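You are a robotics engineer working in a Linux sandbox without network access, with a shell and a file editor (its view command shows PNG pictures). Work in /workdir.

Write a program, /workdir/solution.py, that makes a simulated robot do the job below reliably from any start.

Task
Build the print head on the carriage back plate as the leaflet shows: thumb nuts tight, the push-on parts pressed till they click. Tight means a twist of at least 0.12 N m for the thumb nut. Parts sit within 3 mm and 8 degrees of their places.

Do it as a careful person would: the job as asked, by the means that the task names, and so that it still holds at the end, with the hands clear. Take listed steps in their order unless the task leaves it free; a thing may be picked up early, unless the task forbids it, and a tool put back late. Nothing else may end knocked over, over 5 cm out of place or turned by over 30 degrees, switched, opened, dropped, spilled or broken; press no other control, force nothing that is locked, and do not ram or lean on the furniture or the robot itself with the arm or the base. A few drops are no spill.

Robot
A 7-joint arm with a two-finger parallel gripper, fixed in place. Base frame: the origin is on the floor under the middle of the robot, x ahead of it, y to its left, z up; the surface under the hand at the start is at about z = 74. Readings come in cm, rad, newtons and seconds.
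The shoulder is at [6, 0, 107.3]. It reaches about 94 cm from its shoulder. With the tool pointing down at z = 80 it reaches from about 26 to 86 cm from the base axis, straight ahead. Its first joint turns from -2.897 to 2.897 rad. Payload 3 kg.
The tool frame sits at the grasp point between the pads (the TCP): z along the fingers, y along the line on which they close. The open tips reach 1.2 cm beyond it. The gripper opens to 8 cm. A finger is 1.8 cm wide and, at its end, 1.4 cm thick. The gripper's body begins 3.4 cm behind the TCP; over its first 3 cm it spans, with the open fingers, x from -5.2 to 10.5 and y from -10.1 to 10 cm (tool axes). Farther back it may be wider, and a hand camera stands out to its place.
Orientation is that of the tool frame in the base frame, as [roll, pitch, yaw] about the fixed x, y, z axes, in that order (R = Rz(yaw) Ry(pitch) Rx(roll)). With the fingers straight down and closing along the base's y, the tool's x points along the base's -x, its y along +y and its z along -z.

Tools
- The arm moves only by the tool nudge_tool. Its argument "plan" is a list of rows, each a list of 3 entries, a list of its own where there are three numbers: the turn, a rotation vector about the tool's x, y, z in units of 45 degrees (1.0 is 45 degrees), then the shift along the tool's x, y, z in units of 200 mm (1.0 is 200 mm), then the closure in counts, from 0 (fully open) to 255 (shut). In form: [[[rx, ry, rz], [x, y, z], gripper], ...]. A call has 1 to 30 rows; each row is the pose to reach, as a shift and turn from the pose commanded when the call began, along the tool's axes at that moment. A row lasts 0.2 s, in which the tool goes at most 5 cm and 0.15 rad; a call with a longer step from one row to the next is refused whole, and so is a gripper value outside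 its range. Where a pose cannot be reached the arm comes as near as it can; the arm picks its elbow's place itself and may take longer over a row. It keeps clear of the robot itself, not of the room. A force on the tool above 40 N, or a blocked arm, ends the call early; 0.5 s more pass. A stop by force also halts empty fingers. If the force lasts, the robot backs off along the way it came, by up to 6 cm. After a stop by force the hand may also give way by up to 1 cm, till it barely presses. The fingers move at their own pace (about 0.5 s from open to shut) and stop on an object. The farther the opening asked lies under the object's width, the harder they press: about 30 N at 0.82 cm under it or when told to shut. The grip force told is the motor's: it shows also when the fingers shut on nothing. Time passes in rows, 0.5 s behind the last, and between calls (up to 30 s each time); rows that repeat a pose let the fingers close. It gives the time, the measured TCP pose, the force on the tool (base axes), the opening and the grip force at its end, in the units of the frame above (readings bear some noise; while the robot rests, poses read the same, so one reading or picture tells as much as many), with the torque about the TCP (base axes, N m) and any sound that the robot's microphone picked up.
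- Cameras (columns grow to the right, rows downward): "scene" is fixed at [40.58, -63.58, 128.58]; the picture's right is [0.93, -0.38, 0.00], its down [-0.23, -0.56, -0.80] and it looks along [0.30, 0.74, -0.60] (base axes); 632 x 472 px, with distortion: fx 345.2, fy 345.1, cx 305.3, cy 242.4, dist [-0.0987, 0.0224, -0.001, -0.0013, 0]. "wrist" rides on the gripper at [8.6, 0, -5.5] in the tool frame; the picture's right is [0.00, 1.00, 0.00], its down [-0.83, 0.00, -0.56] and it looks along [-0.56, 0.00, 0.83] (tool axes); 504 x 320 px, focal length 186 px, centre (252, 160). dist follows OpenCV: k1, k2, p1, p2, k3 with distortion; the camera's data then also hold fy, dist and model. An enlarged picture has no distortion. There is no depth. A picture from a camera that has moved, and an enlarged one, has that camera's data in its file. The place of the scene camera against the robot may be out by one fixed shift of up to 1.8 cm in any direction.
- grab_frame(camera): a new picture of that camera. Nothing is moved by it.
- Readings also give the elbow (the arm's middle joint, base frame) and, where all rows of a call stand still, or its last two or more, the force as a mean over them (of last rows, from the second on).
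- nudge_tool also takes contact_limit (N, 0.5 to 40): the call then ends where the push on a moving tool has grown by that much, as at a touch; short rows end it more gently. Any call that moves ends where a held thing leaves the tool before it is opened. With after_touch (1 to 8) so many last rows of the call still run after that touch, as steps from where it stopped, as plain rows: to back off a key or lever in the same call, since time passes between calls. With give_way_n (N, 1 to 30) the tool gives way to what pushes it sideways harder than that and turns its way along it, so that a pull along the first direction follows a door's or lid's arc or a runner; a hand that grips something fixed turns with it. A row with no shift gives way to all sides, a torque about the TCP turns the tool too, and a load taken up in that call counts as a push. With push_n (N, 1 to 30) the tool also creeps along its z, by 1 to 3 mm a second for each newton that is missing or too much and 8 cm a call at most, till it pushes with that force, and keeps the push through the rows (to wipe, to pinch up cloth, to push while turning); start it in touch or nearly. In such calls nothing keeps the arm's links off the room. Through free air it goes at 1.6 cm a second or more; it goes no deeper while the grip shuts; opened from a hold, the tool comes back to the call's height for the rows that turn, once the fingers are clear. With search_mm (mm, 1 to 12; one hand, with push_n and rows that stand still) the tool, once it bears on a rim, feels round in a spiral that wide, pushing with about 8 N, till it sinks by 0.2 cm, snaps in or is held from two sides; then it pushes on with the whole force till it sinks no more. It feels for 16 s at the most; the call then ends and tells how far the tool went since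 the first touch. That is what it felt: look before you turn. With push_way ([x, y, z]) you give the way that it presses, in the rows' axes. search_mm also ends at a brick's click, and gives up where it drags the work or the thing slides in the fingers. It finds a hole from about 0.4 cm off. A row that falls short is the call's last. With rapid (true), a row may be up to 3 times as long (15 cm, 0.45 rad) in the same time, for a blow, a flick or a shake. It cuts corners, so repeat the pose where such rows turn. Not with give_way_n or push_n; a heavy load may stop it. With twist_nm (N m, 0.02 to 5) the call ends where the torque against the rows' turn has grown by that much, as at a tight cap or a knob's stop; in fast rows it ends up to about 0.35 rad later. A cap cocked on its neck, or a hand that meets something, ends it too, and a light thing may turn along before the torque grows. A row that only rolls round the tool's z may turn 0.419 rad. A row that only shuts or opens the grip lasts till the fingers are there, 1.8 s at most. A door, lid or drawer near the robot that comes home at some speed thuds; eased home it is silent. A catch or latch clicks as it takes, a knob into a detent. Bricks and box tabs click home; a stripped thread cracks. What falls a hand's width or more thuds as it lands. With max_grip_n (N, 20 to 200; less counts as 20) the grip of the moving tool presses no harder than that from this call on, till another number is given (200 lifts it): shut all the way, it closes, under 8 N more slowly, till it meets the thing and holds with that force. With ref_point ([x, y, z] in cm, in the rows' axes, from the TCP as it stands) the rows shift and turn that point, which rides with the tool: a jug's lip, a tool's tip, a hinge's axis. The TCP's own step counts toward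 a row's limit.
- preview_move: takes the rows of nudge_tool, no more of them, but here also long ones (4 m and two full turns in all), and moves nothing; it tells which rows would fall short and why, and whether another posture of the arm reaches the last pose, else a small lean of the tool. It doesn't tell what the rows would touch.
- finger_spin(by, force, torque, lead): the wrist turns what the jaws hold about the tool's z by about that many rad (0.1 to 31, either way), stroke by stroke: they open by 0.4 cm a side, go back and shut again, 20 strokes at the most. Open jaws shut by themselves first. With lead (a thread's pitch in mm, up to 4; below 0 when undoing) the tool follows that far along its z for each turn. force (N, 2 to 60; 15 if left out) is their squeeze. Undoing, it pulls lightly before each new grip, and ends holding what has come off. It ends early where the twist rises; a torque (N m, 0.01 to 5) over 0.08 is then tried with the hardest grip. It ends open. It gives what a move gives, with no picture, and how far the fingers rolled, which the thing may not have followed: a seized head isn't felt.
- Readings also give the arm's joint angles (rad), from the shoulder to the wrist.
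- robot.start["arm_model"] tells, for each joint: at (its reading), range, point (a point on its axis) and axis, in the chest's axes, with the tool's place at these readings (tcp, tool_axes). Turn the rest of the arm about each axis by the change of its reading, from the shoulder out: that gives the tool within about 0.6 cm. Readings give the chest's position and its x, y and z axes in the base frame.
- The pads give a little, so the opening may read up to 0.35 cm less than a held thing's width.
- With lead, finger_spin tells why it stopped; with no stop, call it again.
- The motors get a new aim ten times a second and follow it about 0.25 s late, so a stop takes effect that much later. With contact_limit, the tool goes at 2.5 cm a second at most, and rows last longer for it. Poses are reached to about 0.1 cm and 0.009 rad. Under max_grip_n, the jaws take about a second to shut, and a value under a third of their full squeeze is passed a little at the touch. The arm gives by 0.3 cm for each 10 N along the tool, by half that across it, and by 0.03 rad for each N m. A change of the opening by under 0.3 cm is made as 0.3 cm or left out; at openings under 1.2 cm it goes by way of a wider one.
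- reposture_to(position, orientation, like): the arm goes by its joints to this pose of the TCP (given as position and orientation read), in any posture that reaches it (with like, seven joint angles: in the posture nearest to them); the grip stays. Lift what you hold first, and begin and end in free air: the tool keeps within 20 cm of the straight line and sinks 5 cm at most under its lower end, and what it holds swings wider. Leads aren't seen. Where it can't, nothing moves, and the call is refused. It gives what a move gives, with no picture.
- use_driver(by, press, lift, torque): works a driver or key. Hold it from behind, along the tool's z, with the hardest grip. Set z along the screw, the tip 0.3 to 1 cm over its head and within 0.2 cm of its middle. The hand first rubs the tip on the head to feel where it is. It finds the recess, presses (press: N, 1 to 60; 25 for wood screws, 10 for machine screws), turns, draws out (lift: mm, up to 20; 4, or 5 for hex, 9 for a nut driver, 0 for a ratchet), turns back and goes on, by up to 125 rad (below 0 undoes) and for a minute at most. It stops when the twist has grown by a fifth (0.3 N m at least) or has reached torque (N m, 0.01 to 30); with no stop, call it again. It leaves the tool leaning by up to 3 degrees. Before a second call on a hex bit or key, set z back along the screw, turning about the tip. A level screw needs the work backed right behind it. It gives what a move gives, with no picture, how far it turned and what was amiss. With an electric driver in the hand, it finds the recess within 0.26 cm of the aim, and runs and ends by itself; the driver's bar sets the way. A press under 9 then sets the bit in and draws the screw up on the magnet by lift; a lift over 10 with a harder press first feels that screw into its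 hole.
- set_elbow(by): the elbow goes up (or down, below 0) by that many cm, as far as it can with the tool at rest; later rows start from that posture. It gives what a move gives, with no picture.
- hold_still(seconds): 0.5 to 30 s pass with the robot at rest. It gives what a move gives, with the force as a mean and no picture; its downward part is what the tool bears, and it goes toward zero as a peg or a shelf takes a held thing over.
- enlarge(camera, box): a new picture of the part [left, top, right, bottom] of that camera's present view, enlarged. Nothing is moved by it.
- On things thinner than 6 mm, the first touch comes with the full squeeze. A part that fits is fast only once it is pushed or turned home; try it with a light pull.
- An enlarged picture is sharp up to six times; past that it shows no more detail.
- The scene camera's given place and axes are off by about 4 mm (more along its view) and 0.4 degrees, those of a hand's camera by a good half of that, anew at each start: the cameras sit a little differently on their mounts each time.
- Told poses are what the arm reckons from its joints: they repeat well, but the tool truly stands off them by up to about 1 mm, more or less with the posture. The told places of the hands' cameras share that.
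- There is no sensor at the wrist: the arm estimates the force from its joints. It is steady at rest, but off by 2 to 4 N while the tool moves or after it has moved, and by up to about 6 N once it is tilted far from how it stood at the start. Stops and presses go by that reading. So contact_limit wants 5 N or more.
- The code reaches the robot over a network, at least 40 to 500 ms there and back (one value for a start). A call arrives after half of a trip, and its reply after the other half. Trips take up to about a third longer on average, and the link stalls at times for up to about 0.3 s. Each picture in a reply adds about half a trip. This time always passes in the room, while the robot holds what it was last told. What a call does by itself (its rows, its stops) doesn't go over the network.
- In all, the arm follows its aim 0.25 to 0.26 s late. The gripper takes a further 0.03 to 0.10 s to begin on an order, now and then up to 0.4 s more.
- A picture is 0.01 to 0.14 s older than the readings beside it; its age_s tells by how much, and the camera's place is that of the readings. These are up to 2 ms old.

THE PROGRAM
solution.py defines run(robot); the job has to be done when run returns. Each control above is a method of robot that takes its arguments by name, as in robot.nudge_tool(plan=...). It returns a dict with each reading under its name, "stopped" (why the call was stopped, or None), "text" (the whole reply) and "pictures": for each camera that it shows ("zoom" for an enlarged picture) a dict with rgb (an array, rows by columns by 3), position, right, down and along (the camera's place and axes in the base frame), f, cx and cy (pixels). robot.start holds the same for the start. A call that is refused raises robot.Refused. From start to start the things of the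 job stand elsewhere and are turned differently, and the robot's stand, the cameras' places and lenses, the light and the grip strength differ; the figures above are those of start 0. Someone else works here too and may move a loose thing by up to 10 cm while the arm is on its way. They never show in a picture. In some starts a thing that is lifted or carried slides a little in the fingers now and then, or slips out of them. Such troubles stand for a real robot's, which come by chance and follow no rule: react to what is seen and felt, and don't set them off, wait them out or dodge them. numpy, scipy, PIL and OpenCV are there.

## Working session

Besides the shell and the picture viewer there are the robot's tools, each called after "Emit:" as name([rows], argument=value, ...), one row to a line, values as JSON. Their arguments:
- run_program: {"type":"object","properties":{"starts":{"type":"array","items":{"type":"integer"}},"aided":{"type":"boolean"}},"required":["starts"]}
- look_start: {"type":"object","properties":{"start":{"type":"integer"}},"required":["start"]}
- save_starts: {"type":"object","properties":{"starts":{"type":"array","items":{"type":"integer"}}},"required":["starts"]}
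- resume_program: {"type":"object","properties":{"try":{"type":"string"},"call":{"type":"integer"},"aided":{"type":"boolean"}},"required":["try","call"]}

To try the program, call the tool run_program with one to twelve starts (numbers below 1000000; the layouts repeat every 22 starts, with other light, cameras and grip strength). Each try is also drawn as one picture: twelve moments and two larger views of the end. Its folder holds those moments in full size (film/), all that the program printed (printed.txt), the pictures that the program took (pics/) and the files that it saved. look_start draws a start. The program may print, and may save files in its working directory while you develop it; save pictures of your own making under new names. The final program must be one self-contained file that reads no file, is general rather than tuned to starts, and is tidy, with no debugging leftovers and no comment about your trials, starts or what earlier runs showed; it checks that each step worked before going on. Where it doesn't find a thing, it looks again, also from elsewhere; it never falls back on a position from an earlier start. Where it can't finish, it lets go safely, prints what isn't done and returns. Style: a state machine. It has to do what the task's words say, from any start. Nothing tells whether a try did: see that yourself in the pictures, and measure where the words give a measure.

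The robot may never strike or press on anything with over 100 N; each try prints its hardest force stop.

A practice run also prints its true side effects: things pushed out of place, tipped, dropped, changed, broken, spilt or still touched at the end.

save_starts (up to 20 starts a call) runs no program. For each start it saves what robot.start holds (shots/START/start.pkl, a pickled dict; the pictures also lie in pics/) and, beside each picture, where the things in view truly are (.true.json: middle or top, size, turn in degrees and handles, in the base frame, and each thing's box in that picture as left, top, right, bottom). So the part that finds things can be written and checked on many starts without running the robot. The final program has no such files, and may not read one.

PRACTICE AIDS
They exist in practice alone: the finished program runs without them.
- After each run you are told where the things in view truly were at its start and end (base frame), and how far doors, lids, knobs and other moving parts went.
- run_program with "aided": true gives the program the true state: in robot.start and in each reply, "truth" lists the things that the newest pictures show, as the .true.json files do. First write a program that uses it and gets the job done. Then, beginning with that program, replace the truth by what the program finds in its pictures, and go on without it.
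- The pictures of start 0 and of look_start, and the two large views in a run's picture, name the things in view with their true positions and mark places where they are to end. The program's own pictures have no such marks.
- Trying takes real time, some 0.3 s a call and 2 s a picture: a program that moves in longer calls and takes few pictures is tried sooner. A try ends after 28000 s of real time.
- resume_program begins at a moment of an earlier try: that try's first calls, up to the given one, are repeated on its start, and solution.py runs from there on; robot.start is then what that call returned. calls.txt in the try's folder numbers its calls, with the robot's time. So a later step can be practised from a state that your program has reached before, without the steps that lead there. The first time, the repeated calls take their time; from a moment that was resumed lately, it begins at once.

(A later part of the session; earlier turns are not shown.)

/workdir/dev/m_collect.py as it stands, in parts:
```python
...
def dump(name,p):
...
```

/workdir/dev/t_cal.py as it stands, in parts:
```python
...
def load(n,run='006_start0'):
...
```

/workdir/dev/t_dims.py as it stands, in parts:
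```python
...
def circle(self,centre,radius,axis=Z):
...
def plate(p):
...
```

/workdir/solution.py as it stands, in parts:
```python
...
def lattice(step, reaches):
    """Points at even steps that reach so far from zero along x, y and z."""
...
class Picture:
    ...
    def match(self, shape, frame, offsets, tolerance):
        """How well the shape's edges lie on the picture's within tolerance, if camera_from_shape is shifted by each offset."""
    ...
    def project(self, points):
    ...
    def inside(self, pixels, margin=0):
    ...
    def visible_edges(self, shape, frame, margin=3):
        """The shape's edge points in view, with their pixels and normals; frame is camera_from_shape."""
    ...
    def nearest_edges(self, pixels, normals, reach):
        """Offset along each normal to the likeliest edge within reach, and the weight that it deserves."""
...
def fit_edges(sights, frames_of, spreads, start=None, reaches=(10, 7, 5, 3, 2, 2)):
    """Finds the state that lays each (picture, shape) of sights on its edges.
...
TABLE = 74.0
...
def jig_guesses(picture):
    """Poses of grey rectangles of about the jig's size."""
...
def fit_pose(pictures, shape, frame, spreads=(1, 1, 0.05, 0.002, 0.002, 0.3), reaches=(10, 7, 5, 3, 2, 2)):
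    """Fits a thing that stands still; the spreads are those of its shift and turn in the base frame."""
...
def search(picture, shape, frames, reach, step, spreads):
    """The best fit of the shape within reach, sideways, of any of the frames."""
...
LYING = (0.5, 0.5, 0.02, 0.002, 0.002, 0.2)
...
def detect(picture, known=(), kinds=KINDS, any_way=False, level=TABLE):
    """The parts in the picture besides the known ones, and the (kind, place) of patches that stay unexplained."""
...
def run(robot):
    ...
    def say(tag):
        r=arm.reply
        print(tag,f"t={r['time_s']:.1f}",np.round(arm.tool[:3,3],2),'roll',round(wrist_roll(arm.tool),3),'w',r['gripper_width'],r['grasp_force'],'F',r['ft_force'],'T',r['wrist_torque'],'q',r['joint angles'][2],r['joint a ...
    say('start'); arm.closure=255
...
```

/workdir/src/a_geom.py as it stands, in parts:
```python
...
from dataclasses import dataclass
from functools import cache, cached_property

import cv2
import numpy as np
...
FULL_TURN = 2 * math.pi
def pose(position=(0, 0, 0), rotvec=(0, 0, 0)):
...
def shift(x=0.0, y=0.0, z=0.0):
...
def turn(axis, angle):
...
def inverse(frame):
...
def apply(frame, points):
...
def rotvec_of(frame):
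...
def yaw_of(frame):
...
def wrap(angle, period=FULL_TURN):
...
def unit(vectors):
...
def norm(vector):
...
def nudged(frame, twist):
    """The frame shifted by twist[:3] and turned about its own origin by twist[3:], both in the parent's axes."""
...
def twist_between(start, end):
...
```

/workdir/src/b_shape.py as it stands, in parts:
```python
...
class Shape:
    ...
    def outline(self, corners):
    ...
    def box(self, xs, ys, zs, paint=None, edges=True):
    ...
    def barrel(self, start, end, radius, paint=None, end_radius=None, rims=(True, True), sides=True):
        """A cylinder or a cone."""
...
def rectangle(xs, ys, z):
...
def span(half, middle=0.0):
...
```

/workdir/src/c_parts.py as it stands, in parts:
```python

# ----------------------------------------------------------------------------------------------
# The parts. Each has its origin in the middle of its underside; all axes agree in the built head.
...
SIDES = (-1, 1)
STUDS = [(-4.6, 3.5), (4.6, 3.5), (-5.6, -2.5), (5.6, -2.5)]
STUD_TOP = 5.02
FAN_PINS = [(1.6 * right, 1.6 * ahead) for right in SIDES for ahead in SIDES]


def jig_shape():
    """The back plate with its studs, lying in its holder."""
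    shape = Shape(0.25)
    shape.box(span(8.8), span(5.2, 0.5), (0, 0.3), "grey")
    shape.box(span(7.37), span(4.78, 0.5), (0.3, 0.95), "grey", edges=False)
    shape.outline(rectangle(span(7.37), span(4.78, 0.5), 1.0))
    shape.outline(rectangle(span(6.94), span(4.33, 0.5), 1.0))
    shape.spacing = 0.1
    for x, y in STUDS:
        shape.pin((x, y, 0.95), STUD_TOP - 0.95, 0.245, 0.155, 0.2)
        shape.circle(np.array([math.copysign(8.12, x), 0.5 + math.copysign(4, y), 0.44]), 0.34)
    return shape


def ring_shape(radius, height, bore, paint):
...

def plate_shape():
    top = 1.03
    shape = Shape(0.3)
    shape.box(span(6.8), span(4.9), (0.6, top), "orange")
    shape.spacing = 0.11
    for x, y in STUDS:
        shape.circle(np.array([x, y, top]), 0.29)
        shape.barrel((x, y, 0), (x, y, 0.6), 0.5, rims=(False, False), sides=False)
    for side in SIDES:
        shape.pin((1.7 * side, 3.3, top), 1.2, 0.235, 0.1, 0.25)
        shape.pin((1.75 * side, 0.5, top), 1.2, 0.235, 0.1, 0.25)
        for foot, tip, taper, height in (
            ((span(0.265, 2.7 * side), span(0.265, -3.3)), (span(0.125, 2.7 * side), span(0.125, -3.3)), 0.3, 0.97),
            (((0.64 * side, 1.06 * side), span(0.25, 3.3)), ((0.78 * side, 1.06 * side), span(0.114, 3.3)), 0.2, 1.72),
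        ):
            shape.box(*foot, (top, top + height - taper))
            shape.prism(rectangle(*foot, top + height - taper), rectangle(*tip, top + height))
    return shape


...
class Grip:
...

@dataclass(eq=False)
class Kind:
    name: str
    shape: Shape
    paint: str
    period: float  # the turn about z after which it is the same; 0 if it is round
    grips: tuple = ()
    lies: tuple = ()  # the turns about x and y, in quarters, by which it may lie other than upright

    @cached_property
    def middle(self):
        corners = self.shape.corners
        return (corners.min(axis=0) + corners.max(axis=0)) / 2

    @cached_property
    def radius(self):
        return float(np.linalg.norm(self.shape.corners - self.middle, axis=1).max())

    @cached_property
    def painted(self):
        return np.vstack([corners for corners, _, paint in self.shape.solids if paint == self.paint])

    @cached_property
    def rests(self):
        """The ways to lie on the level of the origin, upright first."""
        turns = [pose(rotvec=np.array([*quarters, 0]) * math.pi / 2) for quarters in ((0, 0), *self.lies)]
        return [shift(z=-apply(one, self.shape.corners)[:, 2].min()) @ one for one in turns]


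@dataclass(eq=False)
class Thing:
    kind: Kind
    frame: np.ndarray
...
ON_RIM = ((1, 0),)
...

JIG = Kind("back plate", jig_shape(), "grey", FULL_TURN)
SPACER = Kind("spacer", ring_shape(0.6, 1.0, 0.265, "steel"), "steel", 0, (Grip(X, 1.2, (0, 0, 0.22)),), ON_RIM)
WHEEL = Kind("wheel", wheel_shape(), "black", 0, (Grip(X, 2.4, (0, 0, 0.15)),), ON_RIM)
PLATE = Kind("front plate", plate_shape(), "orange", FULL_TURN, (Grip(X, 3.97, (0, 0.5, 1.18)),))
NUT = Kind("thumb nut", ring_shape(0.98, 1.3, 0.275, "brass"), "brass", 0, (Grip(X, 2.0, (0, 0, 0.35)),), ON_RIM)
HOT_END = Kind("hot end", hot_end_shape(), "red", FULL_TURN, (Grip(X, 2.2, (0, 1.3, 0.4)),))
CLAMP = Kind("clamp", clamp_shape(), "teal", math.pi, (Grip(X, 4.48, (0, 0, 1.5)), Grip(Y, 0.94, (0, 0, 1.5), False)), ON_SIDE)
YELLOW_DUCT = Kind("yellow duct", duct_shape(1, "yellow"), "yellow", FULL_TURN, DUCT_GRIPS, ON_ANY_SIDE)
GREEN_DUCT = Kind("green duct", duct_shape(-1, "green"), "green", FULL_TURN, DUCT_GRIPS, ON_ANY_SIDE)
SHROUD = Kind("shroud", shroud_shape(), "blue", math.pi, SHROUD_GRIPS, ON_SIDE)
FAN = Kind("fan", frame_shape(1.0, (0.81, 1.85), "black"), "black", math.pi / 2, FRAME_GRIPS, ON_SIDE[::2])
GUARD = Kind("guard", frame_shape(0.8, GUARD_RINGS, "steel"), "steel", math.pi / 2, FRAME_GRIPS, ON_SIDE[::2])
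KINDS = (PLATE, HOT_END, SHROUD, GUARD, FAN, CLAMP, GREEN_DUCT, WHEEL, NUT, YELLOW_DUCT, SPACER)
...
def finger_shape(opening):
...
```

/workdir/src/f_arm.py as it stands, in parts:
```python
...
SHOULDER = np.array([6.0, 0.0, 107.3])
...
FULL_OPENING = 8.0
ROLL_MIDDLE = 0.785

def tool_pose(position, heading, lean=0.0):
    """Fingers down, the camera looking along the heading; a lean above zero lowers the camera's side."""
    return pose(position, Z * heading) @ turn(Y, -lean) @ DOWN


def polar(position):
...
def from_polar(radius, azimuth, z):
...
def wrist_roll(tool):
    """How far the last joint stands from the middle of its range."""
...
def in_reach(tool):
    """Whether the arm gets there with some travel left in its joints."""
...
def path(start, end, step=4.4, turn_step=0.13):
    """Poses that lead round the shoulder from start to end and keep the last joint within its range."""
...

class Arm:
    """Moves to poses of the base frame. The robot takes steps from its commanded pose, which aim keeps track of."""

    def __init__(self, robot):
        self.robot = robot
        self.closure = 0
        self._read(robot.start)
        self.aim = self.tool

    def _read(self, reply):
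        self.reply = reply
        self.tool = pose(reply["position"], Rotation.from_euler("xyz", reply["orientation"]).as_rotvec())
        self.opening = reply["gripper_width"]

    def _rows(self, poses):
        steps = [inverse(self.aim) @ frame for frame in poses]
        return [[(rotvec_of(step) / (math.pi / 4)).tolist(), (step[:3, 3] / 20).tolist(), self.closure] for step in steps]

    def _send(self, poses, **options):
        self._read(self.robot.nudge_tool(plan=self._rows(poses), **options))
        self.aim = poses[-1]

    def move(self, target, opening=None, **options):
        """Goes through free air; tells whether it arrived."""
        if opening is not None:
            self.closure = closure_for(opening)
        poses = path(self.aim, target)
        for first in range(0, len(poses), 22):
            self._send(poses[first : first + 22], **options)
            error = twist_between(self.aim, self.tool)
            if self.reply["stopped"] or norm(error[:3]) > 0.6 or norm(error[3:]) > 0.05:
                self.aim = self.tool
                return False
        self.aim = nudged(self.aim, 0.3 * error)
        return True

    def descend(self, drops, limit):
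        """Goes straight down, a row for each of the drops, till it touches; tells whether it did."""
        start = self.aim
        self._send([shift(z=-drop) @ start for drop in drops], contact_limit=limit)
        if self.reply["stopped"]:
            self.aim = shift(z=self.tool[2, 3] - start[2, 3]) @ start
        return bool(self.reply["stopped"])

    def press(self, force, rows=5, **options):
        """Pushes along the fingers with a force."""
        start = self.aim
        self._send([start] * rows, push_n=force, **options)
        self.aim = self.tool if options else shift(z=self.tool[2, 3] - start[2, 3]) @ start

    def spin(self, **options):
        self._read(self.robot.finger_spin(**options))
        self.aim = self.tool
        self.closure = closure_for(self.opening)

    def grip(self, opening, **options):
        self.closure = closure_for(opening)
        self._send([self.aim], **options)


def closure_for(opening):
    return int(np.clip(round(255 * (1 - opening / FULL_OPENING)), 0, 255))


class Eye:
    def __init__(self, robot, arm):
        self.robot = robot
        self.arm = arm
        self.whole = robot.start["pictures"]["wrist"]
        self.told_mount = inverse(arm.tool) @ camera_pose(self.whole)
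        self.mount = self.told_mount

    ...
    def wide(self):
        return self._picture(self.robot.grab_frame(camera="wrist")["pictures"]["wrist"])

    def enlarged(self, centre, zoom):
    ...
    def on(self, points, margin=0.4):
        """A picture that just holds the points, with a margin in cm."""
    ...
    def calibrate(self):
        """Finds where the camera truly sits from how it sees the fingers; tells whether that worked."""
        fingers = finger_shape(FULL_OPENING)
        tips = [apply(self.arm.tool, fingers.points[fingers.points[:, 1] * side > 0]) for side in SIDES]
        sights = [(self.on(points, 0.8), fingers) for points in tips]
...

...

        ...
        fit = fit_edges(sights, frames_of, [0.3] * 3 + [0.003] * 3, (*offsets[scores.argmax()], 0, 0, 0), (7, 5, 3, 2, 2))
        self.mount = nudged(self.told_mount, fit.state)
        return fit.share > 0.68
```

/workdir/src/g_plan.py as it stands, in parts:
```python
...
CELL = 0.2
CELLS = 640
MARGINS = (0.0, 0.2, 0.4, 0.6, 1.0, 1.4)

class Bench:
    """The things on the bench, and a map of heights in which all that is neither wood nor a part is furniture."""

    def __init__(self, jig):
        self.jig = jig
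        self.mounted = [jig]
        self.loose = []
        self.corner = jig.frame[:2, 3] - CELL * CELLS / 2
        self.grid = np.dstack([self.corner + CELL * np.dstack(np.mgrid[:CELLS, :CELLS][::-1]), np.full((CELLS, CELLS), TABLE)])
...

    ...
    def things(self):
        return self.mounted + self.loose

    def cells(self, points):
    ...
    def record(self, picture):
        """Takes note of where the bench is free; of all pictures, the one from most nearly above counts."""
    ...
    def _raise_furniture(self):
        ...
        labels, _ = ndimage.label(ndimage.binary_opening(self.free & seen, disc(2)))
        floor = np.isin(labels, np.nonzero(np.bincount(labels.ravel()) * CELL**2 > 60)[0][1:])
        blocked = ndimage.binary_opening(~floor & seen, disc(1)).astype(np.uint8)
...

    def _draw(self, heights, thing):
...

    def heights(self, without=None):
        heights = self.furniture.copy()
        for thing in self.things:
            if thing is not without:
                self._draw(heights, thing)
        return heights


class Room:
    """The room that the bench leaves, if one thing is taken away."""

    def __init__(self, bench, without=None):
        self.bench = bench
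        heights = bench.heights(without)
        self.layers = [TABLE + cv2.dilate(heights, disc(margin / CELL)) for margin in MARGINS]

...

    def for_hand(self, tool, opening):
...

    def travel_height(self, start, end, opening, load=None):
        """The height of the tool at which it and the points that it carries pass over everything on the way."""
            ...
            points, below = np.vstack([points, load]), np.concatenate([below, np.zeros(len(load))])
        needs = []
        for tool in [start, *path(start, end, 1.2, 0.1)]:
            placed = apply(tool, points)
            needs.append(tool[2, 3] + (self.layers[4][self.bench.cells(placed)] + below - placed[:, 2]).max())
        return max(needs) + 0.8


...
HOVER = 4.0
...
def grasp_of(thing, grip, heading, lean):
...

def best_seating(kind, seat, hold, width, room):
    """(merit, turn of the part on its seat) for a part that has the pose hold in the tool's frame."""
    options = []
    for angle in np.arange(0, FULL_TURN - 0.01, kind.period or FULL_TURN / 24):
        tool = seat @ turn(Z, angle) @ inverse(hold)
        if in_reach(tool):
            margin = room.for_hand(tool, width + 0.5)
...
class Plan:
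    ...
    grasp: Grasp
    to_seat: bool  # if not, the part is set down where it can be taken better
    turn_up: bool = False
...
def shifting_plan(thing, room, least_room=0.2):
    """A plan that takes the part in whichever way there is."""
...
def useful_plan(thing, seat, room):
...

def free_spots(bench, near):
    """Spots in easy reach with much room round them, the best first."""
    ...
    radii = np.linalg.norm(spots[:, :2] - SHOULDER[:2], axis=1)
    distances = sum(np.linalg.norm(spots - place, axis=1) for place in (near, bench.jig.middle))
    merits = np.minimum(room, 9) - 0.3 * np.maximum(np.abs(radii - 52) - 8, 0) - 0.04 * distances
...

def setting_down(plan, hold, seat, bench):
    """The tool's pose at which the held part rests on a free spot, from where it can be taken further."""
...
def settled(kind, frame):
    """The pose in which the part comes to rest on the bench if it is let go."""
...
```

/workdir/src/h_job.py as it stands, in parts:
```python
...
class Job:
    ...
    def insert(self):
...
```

View /tmp/m.png

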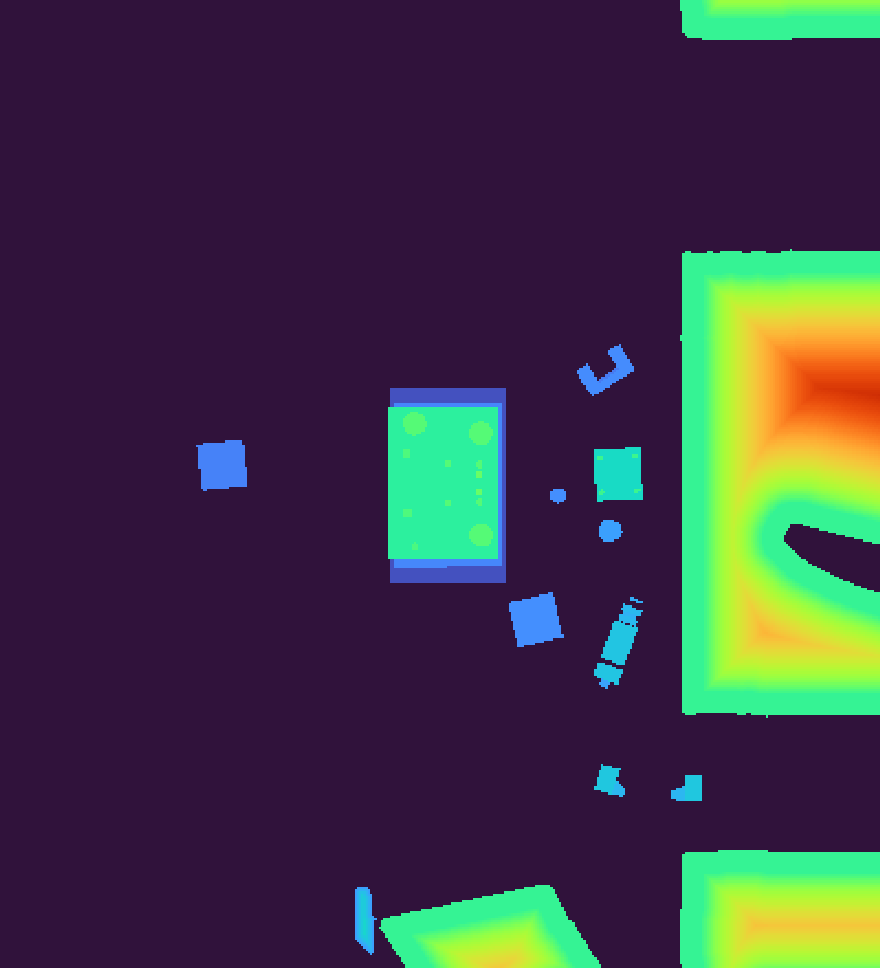

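```bash
cd /workdir && cp -r src /tmp/src_v1 && python3 - <<'E'
import re
p='src/c_parts.py'; s=open(p).read()
a=s.index('def jig_shape():'); b=s.index('def plate_shape():')
s=s[:a]+'''def add_holder(shape):
    shape.spacing = 0.25
    shape.box(span(8.8), span(5.2, 0.5), (0, 0.3), "grey")
    shape.box(span(7.37), span(4.78, 0.5), (0.3, 0.95), "grey", edges=False)
    shape.outline(rectangle(span(7.37), span(4.78, 0.5), 1.0))
    shape.outline(rectangle(span(6.94), span(4.33, 0.5), 1.0))
    shape.spacing = 0.1
    for x, y in STUDS:
        shape.circle(np.array([math.copysign(8.12, x), 0.5 + math.copysign(4, y), 0.44]), 0.34)
    return shape


def add_studs(shape):
    """The studs of the back plate, which has some play in its holder."""
    for x, y in STUDS:
        shape.spacing = 0.14
        shape.barrel((x, y, 0.95), (x, y, 4.82), 0.245, rims=(True, False))
        shape.spacing = 0.04
        shape.barrel((x, y, 4.82), (x, y, STUD_TOP), 0.245, end_radius=0.155, rims=(False, True), sides=False)
    shape.spacing = 0.14
    return shape


def spacer_shape():
    shape = Shape(0.08)
    shape.barrel(Z * 0.04, Z * 0.96, 0.6, "steel", rims=(False, False))
    for shoulder, face in ((0.04, 0), (0.96, 1)):
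        shape.barrel(Z * shoulder, Z * face, 0.6, "steel", end_radius=0.561, rims=(False, False), sides=False)
        shape.circle(Z * face, 0.263)
    shape.circle(Z * 1.0, 0.561)
    shape.circle(Z * 0.03, 0.595)
    return shape


def wheel_shape():
    shape = Shape(0.11)
    shape.barrel(Z * 0.215, Z * 0.775, 1.195, "black")
    for shoulder, face in ((0.215, 0), (0.775, 1)):
        shape.barrel(Z * shoulder, Z * face, 1.195, end_radius=0.968, rims=(False, True), sides=False)
        for radius in (0.264, 0.408, 0.664, 0.794):
            shape.circle(Z * face, radius)
    return shape


def nut_shape():
    shape = Shape(0.09)
    shape.barrel(Z * 0, Z * 0.31, 0.55, rims=(False, False), sides=False)
    shape.barrel(Z * 0.33, Z * 1.25, 1.0, "brass", rims=(False, False))
    shape.barrel(Z * 1.25, Z * 1.3, 1.0, "brass", end_radius=0.955, rims=(False, True), sides=False)
    shape.circle(Z * 0.31, 0.98)
    for z in (0, 1.3):
        shape.circle(Z * z, 0.275)
    return shape


'''+s[b:]
s=s.replace('''JIG = Kind("back plate", jig_shape(), "grey", FULL_TURN)
SPACER = Kind("spacer", ring_shape(0.6, 1.0, 0.265, "steel"), "steel"''','''JIG_SHAPE = add_studs(add_holder(Shape()))
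HOLDER = Kind("holder", add_holder(Shape()), "grey", FULL_TURN)
BACK = Kind("back plate", add_studs(Shape()), "grey", FULL_TURN)
SPACER = Kind("spacer", spacer_shape(), "steel"''')
s=s.replace('''NUT = Kind("thumb nut", ring_shape(0.98, 1.3, 0.275, "brass"), "brass", 0, (Grip(X, 2.0, (0, 0, 0.35)),), ON_RIM)''','''NUT = Kind("thumb nut", nut_shape(), "brass", 0, (Grip(X, 2.0, (0, 0, 0.55)),), ((1, 0), (2, 0)))''')
s=s.replace("Grip(X, 4.48, (0, 0, 1.5))","Grip(X, 4.48, (0, 0, 1.6))")
a=s.index('@dataclass(eq=False)\nclass Step'); b=s.index('# ------',a)
s=s[:a]+'''@dataclass(eq=False)
class Step:
    """One part of the leaflet: it is lowered onto pins of its base."""

    kind: Kind
    base: Kind
    seat: tuple  # its place in the frame of the base
    pins: list  # where the tips of the pins are, seen from above in the frame of the base
    entry: float  # how far above its seat it meets them
    push_opening: float = None  # for a part that clicks: the opening at which the fingertips fit on its top
    thing: Thing = None  # the part, once it is there
    tries: int = 0


def leaflet():
    steps = []
    for kind, z in ((SPACER, 0.95), (WHEEL, 1.95)):
        steps += [Step(kind, BACK, (*stud, z), [stud], STUD_TOP - z) for stud in STUDS]
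    steps.append(Step(PLATE, BACK, (0, 0, 3.0), STUDS, STUD_TOP - 3.0))
    steps += [Step(NUT, BACK, (*stud, 4.1), [stud], STUD_TOP - 4.1) for stud in STUDS]
    return steps + [
        Step(HOT_END, PLATE, (0, 0.55, 1.03), [(-1.7, 3.3), (1.7, 3.3)], 1.3),
        Step(CLAMP, PLATE, (0, 3.3, 1.03), [(-1.7, 3.3), (1.7, 3.3)], 1.2, 1.3),
        Step(YELLOW_DUCT, PLATE, (-2.7, -3.3, 1.03), [(-2.7, -3.3)], 0.97, 0.0),
        Step(GREEN_DUCT, PLATE, (2.7, -3.3, 1.03), [(2.7, -3.3)], 0.97, 0.0),
        Step(SHROUD, PLATE, (0, 0.5, 1.03), [(-1.75, 0.5), (1.75, 0.5)], 1.2, 2.5),
        Step(FAN, SHROUD, (0, 0, 2.9), FAN_PINS, 1.66, 2.6),
        Step(GUARD, SHROUD, (0, 0, 3.9), FAN_PINS, 0.66, 2.6),
    ]


'''+s[b:]
open(p,'w').write(s)
E
python3 - <<'E'
import sys; sys.path.insert(0,'/workdir/dev')
import json,glob
for k in (0,1,2,5):
    d=json.load(open(f'/workdir/shots/{k}/pics/000_scene.true.json')) if glob.glob(f'/workdir/shots/{k}/pics/000_scene.true.json') else None
    if d is None: print(glob.glob(f'/workdir/shots/{k}/*/*')); break
    print(json.dumps(d)[:700]); break
E
ls shots
```

```text
{"time_s": 0.0, "things": [{"name": "wheel spacer", "centre": [65.1, 37.4, 74.5], "size": [1.2, 1.2, 1.0], "yaw": 125.0, "tilt": 0, "foot_top_z": [74.0, 75.0]}, {"name": "carriage wheel", "centre": [71.0, 15.3, 74.5], "size": [2.4, 2.4, 1.0], "yaw": 64.0, "tilt": 0, "foot_top_z": [74.0, 75.0], "box": [295, 212, 303, 218]}, {"name": "wheel spacer", "centre": [50.1, 25.6, 74.5], "size": [1.2, 1.2, 1.0], "yaw": -38.0, "tilt": 0, "foot_top_z": [74.0, 75.0]}, {"name": "carriage wheel", "centre": [70.8, 36.2, 74.5], "size": [2.4, 2.4, 1.0], "yaw": -80.0, "tilt": 0, "foot_top_z": [74.0, 75.0], "box": [272, 181, 279, 186]}, {"name": "carriage wheel", "centre": [63.9, 29.5, 74.5], "size":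 [2.4, 2.4, 
0
1
10
11
12
13
14
15
16
17
18
19
2
3
4
5
6
7
8
9
```

```bash
cd /workdir && python3 - <<'E'
p='src/c_parts.py'; s=open(p).read()
a=s.index('@dataclass(eq=False)\nclass Step'); b=s.index('# ------',a)
s=s[:a]+'''@dataclass(eq=False)
class Step:
    """One part of the leaflet, which is lowered onto pins of its base; places are in the frame of the back plate."""

    kind: Kind
    base: Kind
    seat: tuple
    pins: list
    entry: float  # how far above its seat it meets the pins
    push_opening: float = None  # for a part that clicks: the opening at which the fingertips fit on its top
    thing: Thing = None  # the part, once it is there
    tries: int = 0


def leaflet():
    deck = 4.03
    fan_pins = [(x, y + 0.5) for x, y in FAN_PINS]
    return [
        *(Step(SPACER, BACK, (*stud, 0.95), [stud], STUD_TOP - 0.95) for stud in STUDS),
        *(Step(WHEEL, BACK, (*stud, 1.95), [stud], STUD_TOP - 1.95) for stud in STUDS),
        Step(PLATE, BACK, (0, 0, 3.0), STUDS, STUD_TOP - 3.0),
        *(Step(NUT, BACK, (*stud, 4.1), [stud], STUD_TOP - 4.1) for stud in STUDS),
        Step(HOT_END, PLATE, (0, 0.55, deck), CLAMP_PINS, 1.3),
        Step(CLAMP, PLATE, (0, 3.3, deck), CLAMP_PINS, 1.2, push_opening=1.3),
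        Step(YELLOW_DUCT, PLATE, (*DUCT_PINS[0], deck), DUCT_PINS[:1], 0.97, push_opening=0.0),
        Step(GREEN_DUCT, PLATE, (*DUCT_PINS[1], deck), DUCT_PINS[1:], 0.97, push_opening=0.0),
        Step(SHROUD, PLATE, (0, 0.5, deck), SHROUD_PINS, 1.2, push_opening=2.5),
        Step(FAN, SHROUD, (0, 0.5, deck + 2.9), fan_pins, 1.66, push_opening=2.6),
        Step(GUARD, SHROUD, (0, 0.5, deck + 3.9), fan_pins, 0.66, push_opening=2.6),
    ]


'''+s[b:]
s=s.replace('''FAN_PINS = [(1.6''','''CLAMP_PINS = [(1.7 * side, 3.3) for side in SIDES]
SHROUD_PINS = [(1.75 * side, 0.5) for side in SIDES]
DUCT_PINS = [(2.7 * side, -3.3) for side in SIDES]
FAN_PINS = [(1.6''')
s=s.replace('''    for side in SIDES:
        shape.pin((1.7 * side, 3.3, top), 1.2, 0.235, 0.1, 0.25)
        shape.pin((1.75 * side, 0.5, top), 1.2, 0.235, 0.1, 0.25)
        for foot''','''    for x, y in CLAMP_PINS + SHROUD_PINS:
        shape.pin((x, y, top), 1.2, 0.235, 0.1, 0.25)
    for side in SIDES:
        for foot''')
open(p,'w').write(s)

p='src/f_arm.py'; s=open(p).read()
a=s.index('class Arm:'); b=s.index('def closure_for')
s=s[:a]+'''class Arm:
    """Moves to poses of the base frame. The robot takes steps from its commanded pose, which aim keeps track of."""

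    def __init__(self, robot):
        self.robot = robot
        self.asked_opening = FULL_OPENING
        self._read(robot.start)
        self.aim = self.tool

    def _read(self, reply):
        self.reply = reply
        self.tool = pose(reply["position"], Rotation.from_euler("xyz", reply["orientation"]).as_rotvec())
        self.opening = reply["gripper_width"]
        self.stopped = bool(reply["stopped"])
        self.clicked = "click" in reply["text"]

    def follow(self, poses, openings=None, **options):
        """Runs one row for each pose; tells whether it got through all of them."""
        openings = openings or [self.asked_opening] * len(poses)
        steps = [inverse(self.aim) @ frame for frame in poses]
        rows = [
            [(rotvec_of(step) / (math.pi / 4)).tolist(), (step[:3, 3] / 20).tolist(), closure_for(opening)]
            for step, opening in zip(steps, openings)
        ]
        self._read(self.robot.nudge_tool(plan=rows, **options))
        self.asked_opening = openings[-1]
        self.aim = self.tool if self.stopped else poses[-1]
        return not self.stopped

    def move(self, target, opening=None):
        """Goes through free air; tells whether it arrived."""
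        poses = path(self.aim, target)
        for first in range(0, len(poses), 22):
            some = poses[first : first + 22]
            self.follow(some, None if opening is None else [opening] * len(some))
            error = twist_between(some[-1], self.tool)
            if self.stopped or norm(error[:3]) > 0.6 or norm(error[3:]) > 0.05:
                self.aim = self.tool
                return False
        self.aim = nudged(self.aim, 0.3 * error)
        return True

    def rise(self, height, opening=None):
        return self.move(shift(z=height) @ self.aim, opening)

    def descend(self, drops, limit):
        """Goes straight down, a row for each of the drops, till it touches; tells whether it did."""
        start = self.aim
        if not self.follow([shift(z=-drop) @ start for drop in drops], contact_limit=limit):
            self.aim = shift(z=self.tool[2, 3] - start[2, 3]) @ start
        return self.stopped

    def press(self, force, rows=5, **options):
        """Pushes along the fingers with a force."""
        start = self.aim
        self.follow([start] * rows, push_n=force, **options)
        self.aim = self.tool if options else shift(z=self.tool[2, 3] - start[2, 3]) @ start

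    def grip(self, opening):
        self.follow([self.aim], [opening])


'''+s[b:]
s=s.replace('''        self.mount = nudged(self.told_mount, fit.state)
        return fit.share > 0.68
''','''        self.mount = nudged(self.told_mount, fit.state)
        return fit.share > 0.68

    def refine(self, pictures, shape, frame):
        """Fits a thing and the camera's place on the hand together to pictures from several sides."""

        def frames_of(state):
            return [inverse(picture.tool @ nudged(self.mount, state[6:])) @ nudged(frame, state[:6]) for picture in pictures]

        spreads = (1, 1, 0.3, 0.002, 0.002, 0.2, 0.15, 0.15, 0.03, 0.002, 0.002, 0.002)
        fit = fit_edges([(picture, shape) for picture in pictures], frames_of, spreads, reaches=(10, 8, 6, 4, 3, 2, 2))
        fit.frame = nudged(frame, fit.state[:6])
        if fit.share > 0.6:
            self.mount = nudged(self.mount, fit.state[6:])
        return fit
''')
open(p,'w').write(s)

p='src/g_plan.py'; s=open(p).read()
s=s.replace('''    def __init__(self, jig):
        self.jig = jig
        self.mounted = [jig]
        self.loose = []
        self.corner = jig.frame[:2, 3] - CELL * CELLS / 2''','''    def __init__(self, frame):
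        self.holder, self.back = Thing(HOLDER, frame), Thing(BACK, frame)
        self.mounted = [self.back]
        self.loose = []
        self.corner = frame[:2, 3] - CELL * CELLS / 2''')
s=s.replace('''        return self.mounted + self.loose
''','''        return [self.holder, *self.mounted, *self.loose]

    def seat_of(self, step):
        return self.back.frame @ shift(*step.seat)

    def follow(self, thing, frame):
        """Shifts and turns the print head in its holder so that one of its parts lies under the frame."""
        x, y, _, _, _, angle = twist_between(thing.frame, frame)
        change = nudged(thing.frame, np.array([x, y, 0, 0, 0, angle])) @ inverse(thing.frame)
        for part in self.mounted:
            part.frame = change @ part.frame

    def add(self, thing):
        """Lists a loose part in place of any that were thought to be where it is."""
        self.loose = [other for other in self.loose if norm(other.middle - thing.middle) > 0.6 * thing.kind.radius] + [thing]
''')
s=s.replace('''        floor = np.isin(labels, np.nonzero(np.bincount(labels.ravel()) * CELL**2 > 60)[0][1:])''','''        floor = np.isin(labels, np.nonzero(np.bincount(labels.ravel())[1:] * CELL**2 > 300)[0] + 1)''')
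s=s.replace('''    def heights(self, without=None):
        heights = self.furniture.copy()
        for thing in self.things:
            if thing is not without:
                self._draw(heights, thing)
        return heights''','''    def heights(self, without=(), added=()):
        heights = self.furniture.copy()
        for thing in (*self.things, *added):
            if thing not in without:
                self._draw(heights, thing)
        return heights''')
s=s.replace('''    """The room that the bench leaves, if one thing is taken away."""

    def __init__(self, bench, without=None):
        self.bench = bench
        heights = bench.heights(without)''','''    """The room that the bench leaves, if some things are taken away and others are added."""

    def __init__(self, bench, without=(), added=()):
        self.bench = bench
        heights = bench.heights(without, added)''')
s=s.replace('''            needs.append(tool[2, 3] + (self.layers[4][self.bench.cells(placed)] + below - placed[:, 2]).max())''','''            ground = np.maximum(self.layers[4][self.bench.cells(placed)], TABLE + least)
            needs.append(tool[2, 3] + (ground + below - placed[:, 2]).max())''')
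s=s.replace("def travel_height(self, start, end, opening, load=None):","def travel_height(self, start, end, opening, load=None):")
s=s.replace('''        needs = []
        for tool in [start''','''        least = TALLEST_PART if norm(end[:2, 3] - start[:2, 3]) > 3 else 0
        needs = []
        for tool in [start''')
s=s.replace("MARGINS = (0.0,","TALLEST_PART = 4.6\nMARGINS = (0.0,")
s=s.replace("\n\n\n\n\ndef best_seating","\n\ndef best_seating")
s=s.replace('''def free_spots(bench, near):''','''def clearing_plan(thing, bench):
    """A plan that takes away a loose neighbour which keeps the hand from the part."""
    others = sorted((other for other in bench.loose if other is not thing), key=lambda other: norm(other.middle - thing.middle))
    near = [other for other in others[:6] if norm(other.middle - thing.middle) < 17]
    if shifting_plan(thing, Room(bench, [thing, *near])):
        for group in (group for count in (1, 2, 3) for group in combinations(near, count)):
            if shifting_plan(thing, Room(bench, [thing, *group])):
                plan = best_of(shifting_plan(other, Room(bench, [other])) for other in group)
                if plan:
                    return plan
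    return None


def best_of(plans):
    return max(filter(None, plans), key=lambda plan: plan.grasp.merit + plan.to_seat, default=None)


def plan_for(things, seat, bench):
    """The most direct plan that brings one of the parts nearer to the seat; with no seat, out into the open."""
    rooms = [(thing, Room(bench, [thing])) for thing in things]
    return (
        (seat is not None and best_of(useful_plan(thing, seat, room) for thing, room in rooms))
        or best_of(shifting_plan(thing, room) for thing, room in rooms)
        or best_of(clearing_plan(thing, bench) for thing in things)
        or best_of(shifting_plan(thing, room, -0.3) for thing, room in rooms)
    )


def hemmed_in(bench, steps):
    """The loose parts that the hand would no longer get at when their turn comes."""
    found = []
    for thing in bench.loose:
        last = max(index for index, step in enumerate(steps) if step.kind is thing.kind)
        built = [Thing(step.kind, bench.seat_of(step)) for step in steps[:last]]
        if not shifting_plan(thing, Room(bench, bench.loose, built), 0.4):
            found.append(thing)
    return found


def free_spots(bench, near):''')
s=s.replace("bench.jig.middle","bench.holder.middle")
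s=s.replace('''def setting_down(plan, hold, seat, bench):''','''def setting_down(plan, hold, seat, bench):''')
open(p,'w').write(s)
p='src/a_geom.py'; s=open(p).read()
s=s.replace("from functools import cache, cached_property\n","from functools import cache, cached_property\nfrom itertools import combinations\n")
open(p,'w').write(s)
E
cat > src/h_job.py <<'E'


# ----------------------------------------------------------------------------------------------
# The job, as a state machine: each state is a method that returns the next state
# ----------------------------------------------------------------------------------------------

SURVEY_HEIGHT = 25.0
SURVEY_SPOTS = [(x, y) for row, y in enumerate((-20, -2, 16)) for x in (-23, 0, 23)[:: 1 - 2 * (row % 2)]]
OUTER_SPOTS = [(42, 12), (42, -10), (30, -34), (10, -34), (-10, -34), (-30, -34), (-42, -10), (-42, 12)]
LOOK_GAP = 2.3
OVER_PINS = 0.35
MOST_TRIES = 14

# How far a fit may stray from what is expected: the shift along x, y and z and the turn about them
IN_HOLDER = (0.12, 0.12, 0.03, 0.001, 0.001, 0.008)
IN_FINGERS = (0.3, 0.08, 0.2, 0.005, 0.05, 0.01)
ON_SEAT = (0.06, 0.06, 0.3, 0.02, 0.02, 0.03)

PITCH = 0.08
THREAD = 0.48  # how far a nut has to be screwed down
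STROKE_LIMIT = 2.55
STROKE_OPENING = 2.6
TIGHT = 0.22  # N m


class Job:
    def __init__(self, robot):
        self.arm = Arm(robot)
        self.eye = Eye(robot, self.arm)
        self.steps = leaflet()
        self.bench = None
        self.step = None
        self.plan = None
        self.hold = None  # the pose of the held part in the tool's frame
        self.angle = 0.0  # by how much that part is to be turned on its seat
        self.goal = None  # the pose of the tool once that part is home
        self.misses = 0
        self.hints = []  # (kind, place) of patches that may be parts
        self.places = None  # where a missing part is still to be looked for
        self.early = []  # parts to be moved into the open before the print head is in the way

    def run(self, state=None):
        state = state or self.find_jig
        while state is not None:
            state = state()

    # ---- moving and looking ----

    def travel(self, target, opening=None):
        """Rises, passes over everything and sinks to the target; tells whether it arrived."""
        arm = self.arm
        load = None if self.hold is None else apply(self.hold, self.plan.thing.kind.shape.points)
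        height = Room(self.bench).travel_height(arm.aim, target, max(arm.opening, opening or 0), load)
        up, over = (shift(z=max(height - end[2, 3], 0)) @ end for end in (arm.aim, target))
        return (
            (up[2, 3] < arm.aim[2, 3] + 0.1 or arm.move(up))
            and arm.move(over, opening)
            and (over[2, 3] < target[2, 3] + 0.01 or arm.move(target))
        )

    @property
    def holding(self):
        return self.arm.opening > 0.5

    def block(self, picture, thing):
        """Tells the picture what may hide the thing in it."""
        back = inverse(picture.camera)
        near = [other for other in self.bench.things if norm(other.middle - thing.middle) < other.kind.radius + thing.kind.radius + 4]
        picture.blockers = [(other.kind.shape, back @ other.frame) for other in near if other is not thing]
        picture.blockers.append((finger_shape(self.arm.opening), back @ picture.tool))
        if self.hold is not None and thing is not self.plan.thing:
            picture.blockers.append((self.plan.thing.kind.shape, back @ picture.tool @ self.hold))

    def picture_of(self, thing, margin, also=np.zeros((0, 3))):
        picture = self.eye.on(np.vstack([thing.corners, also]), margin)
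        self.block(picture, thing)
        return picture

    def view(self, spot, heading=None):
        """Goes to where the camera looks down on the spot, and takes a picture."""
        room = Room(self.bench)
        azimuth = polar(spot)[1]
        for lean in np.radians((0, 7, 14, 21, 28)):
            for way in (azimuth,) if heading is None else (heading, azimuth):
                tool = tool_pose((0, 0, 0), way, lean)
                ahead = SURVEY_HEIGHT * math.tan(0.27 + lean) * np.array([math.cos(way), math.sin(way), 0])
                tool[:3, 3] = spot - ahead + Z * SURVEY_HEIGHT - (tool @ self.eye.mount)[:3, 3]
                if in_reach(tool) and room.for_hand(tool, FULL_OPENING) > 1 and self.travel(tool, FULL_OPENING):
                    return self.eye.enlarged((252, 88), 1.8)
        return None

    def scan(self, spot, heading=None, kinds=KINDS, any_way=False):
        """Looks at the bench round the spot and brings the list of loose parts up to date."""
        bench = self.bench
        picture = self.view(spot, heading)
        if picture is None:
            return None
        for thing in list(bench.loose):
            if picture.inside(picture.project(thing.corners), 4).all():
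                self.block(picture, thing)
                fit = fit_pose([picture], thing.kind.shape, thing.frame, LYING, (4, 3, 2, 2))
                if fit.share < 0.45 and fit.counts[0] > 30:
                    note("gone", thing.kind.name, thing.middle, fit.share)
                    bench.loose.remove(thing)
        picture.blockers = []
        found, hints = detect(picture, bench.things, kinds, any_way)
        note("scan", spot, [(t.kind.name, t.middle.round(1).tolist(), round(t.share, 2)) for t in found], [(k.name, p.round().tolist()) for k, p in hints], pictures=[(picture, found)])
        for thing in found:
            bench.add(thing)
        self.hints += hints
        bench.record(picture)
        return picture

    def find_base(self, picture, kind):
        """Finds a mounted part in the picture, moves the print head along with it and gives the part's pose."""
        base = next(thing for thing in self.bench.mounted if thing.kind is kind)
        self.block(picture, base)
        fit = search(picture, kind.shape, [base.frame], 0.24, 0.04, IN_HOLDER)
        note("base", kind.name, fit.share, fit.counts, twist_between(base.frame, fit.frame), pictures=[(picture, [Thing(kind, fit.frame)])])
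        if fit.share > 0.45:
            self.bench.follow(base, fit.frame)
        return fit.frame[2, 3] - base.frame[2, 3] if fit.share > 0.45 else 0.0

    def look_at_held(self, points=np.zeros((0, 3))):
        """Finds how the part sits in the fingers; gives the picture, which also shows the points, if that worked."""
        thing = self.plan.thing
        thing.frame = self.arm.tool @ self.hold
        back = inverse(self.eye.mount)
        for margin, reach, angles in ((0.5, 0.4, (0,)), (1.2, 1.0, np.arange(-0.7, 0.75, 0.1))):
            picture = self.picture_of(thing, margin, points)
            offsets = lattice(0.06, (reach, 0, reach))
            starts = []
            for hold in (turn(Y, angle) @ self.hold for angle in angles):
                scores = picture.match(thing.kind.shape, back @ hold, offsets @ back[:3, :3].T, 0.05)
                scores -= 0.05 * np.linalg.norm(offsets, axis=1)
                starts.append((scores.max(), shift(*offsets[scores.argmax()]) @ hold))
            start = max(starts, key=lambda start: start[0])[1]
            fit = fit_edges([(picture, thing.kind.shape)], lambda state: [back @ nudged(start, state)], IN_FINGERS, reaches=(8, 6, 4, 3, 2, 2))
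            hold = nudged(start, fit.state)
            note("held", fit.share, twist_between(self.hold, hold), fit.spread[[0, 2, 4]], pictures=[(picture, [Thing(thing.kind, picture.tool @ hold)])])
            if fit.share > 0.55:
                self.hold = hold
                return picture
        return None

    # ---- states: getting to know the bench ----

    def find_jig(self):
        """Calibrates the camera, and looks for the back plate from where the hand is and then all round."""
        arm, eye = self.arm, self.eye
        arm.grip(FULL_OPENING)
        calibrated = eye.calibrate()
        start = polar(arm.tool[:3, 3])[1]
        azimuths = sorted(np.arange(-1.8, 2.5, 0.6), key=lambda azimuth: abs(azimuth - start - 0.1))
        for azimuth in (None, *azimuths):
            if azimuth is not None:
                arm.move(tool_pose(from_polar(48, azimuth, TABLE + 26), azimuth))
                calibrated = calibrated or eye.calibrate()
            for guess in jig_guesses(eye.wide()) if calibrated else ():
                picture = eye.on(apply(guess, JIG_SHAPE.corners), 2)
                halves = [[guess @ turn(Z, half + angle) @ shift(y=-0.5) for angle in (-0.05, 0, 0.05)] for half in (0, math.pi)]
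                fits = [search(picture, JIG_SHAPE, frames, 1.5, 0.25, (1, 1, 0.3, 0.002, 0.002, 0.2)) for frames in halves]
                fit = max(fits, key=lambda fit: fit.share)
                note("jig guess", [fit.share for fit in fits], fit.frame[:3, 3], yaw_of(fit.frame))
                if fit.share > 0.6:
                    self.bench = Bench(fit.frame)
                    return self.measure_jig
        return self.give_up("the back plate was not found")

    def measure_jig(self):
        """Finds the studs exactly, from close by and from three sides."""
        holder = self.bench.holder
        pictures = []
        for angle in (-1.3, 0.2, 1.7):
            if self.travel(tool_pose(holder.frame[:3, 3] + Z * 11, polar(holder.middle)[1] + angle)):
                pictures.append(self.eye.on(apply(holder.frame, JIG_SHAPE.corners), 0.4))
        fit = self.eye.refine(pictures, JIG_SHAPE, holder.frame)
        note("jig", fit.frame[:3, 3], yaw_of(fit.frame), fit.shares, fit.state[:6], fit.state[6:], self.eye.mount[:3, 3], self.arm.reply["grasp_force"])
        if fit.share <= 0.6:
            return self.give_up("the back plate could not be made out")
        self.bench = Bench(pose(fit.frame[:3, 3], Z * yaw_of(fit.frame)))
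        return self.survey

    def survey(self):
        bench = self.bench
        frame = bench.holder.frame
        pictures = [self.scan(apply(frame, (*spot, 0)), yaw_of(frame) + math.pi / 2) for spot in SURVEY_SPOTS]
        for picture in filter(None, pictures):
            bench.record(picture)
        self.early = hemmed_in(bench, self.steps)
        note("survey", len(bench.loose), sorted(t.kind.name for t in bench.loose), "early", [t.kind.name for t in self.early])
        return self.choose

    def look_again(self):
        """Looks for the part that is missing, first where it is likeliest to be."""
        kind, frame = self.step.kind, self.bench.holder.frame
        if self.places is None:
            self.places = [place * (1, 1, 0) + Z * TABLE for hinted, place in self.hints if hinted is kind][-4:]
            self.places += [apply(frame, (*spot, 0)) for spot in SURVEY_SPOTS + OUTER_SPOTS]
        if not self.places:
            return self.give_up(f"no {kind.name} was found")
        spot = self.places.pop(0)
        self.scan(spot, polar(spot)[1] + 0.6, [kind], any_way=True)
        return self.choose

    def look_round(self, place, kind):
        """Looks for a part that has left its place, till one of its kind turns up."""
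        known = list(self.bench.loose)
        middle = place * (1, 1, 0) + Z * TABLE
        outward = unit(np.append(place[:2] - SHOULDER[:2], 0))
        for offset, any_way in ((0, False), (-9, False), (9, False), (0, True)):
            self.scan(middle + offset * outward, kinds=[kind] if any_way else KINDS, any_way=any_way)
            if any(thing.kind is kind and thing not in known for thing in self.bench.loose):
                break
        return self.choose

    # ---- states: taking a part ----

    def choose(self):
        """Picks the next step of the leaflet, a part for it and the way to take that part."""
        bench = self.bench
        checkpoint(self)
        self.step = step = next((step for step in self.steps if step.thing is None), None)
        if step is None:
            return self.finish
        self.early = [thing for thing in self.early if thing in bench.loose]
        while self.early:
            self.plan = plan_for(self.early[:1], None, bench)
            if self.plan:
                return self.approach
            self.early.pop(0)
        things = [thing for thing in bench.loose if thing.kind is step.kind]
        if not things:
            return self.look_again
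        self.places = None
        step.tries += 1
        if step.tries > MOST_TRIES:
            return self.give_up(f"the {step.kind.name} could not be fitted")
        self.plan = plan_for(things, bench.seat_of(step), bench)
        return self.approach if self.plan else self.give_up(f"the hand does not get at the {step.kind.name}")

    def approach(self):
        """Hovers over the part and finds it exactly."""
        plan, thing = self.plan, self.plan.thing
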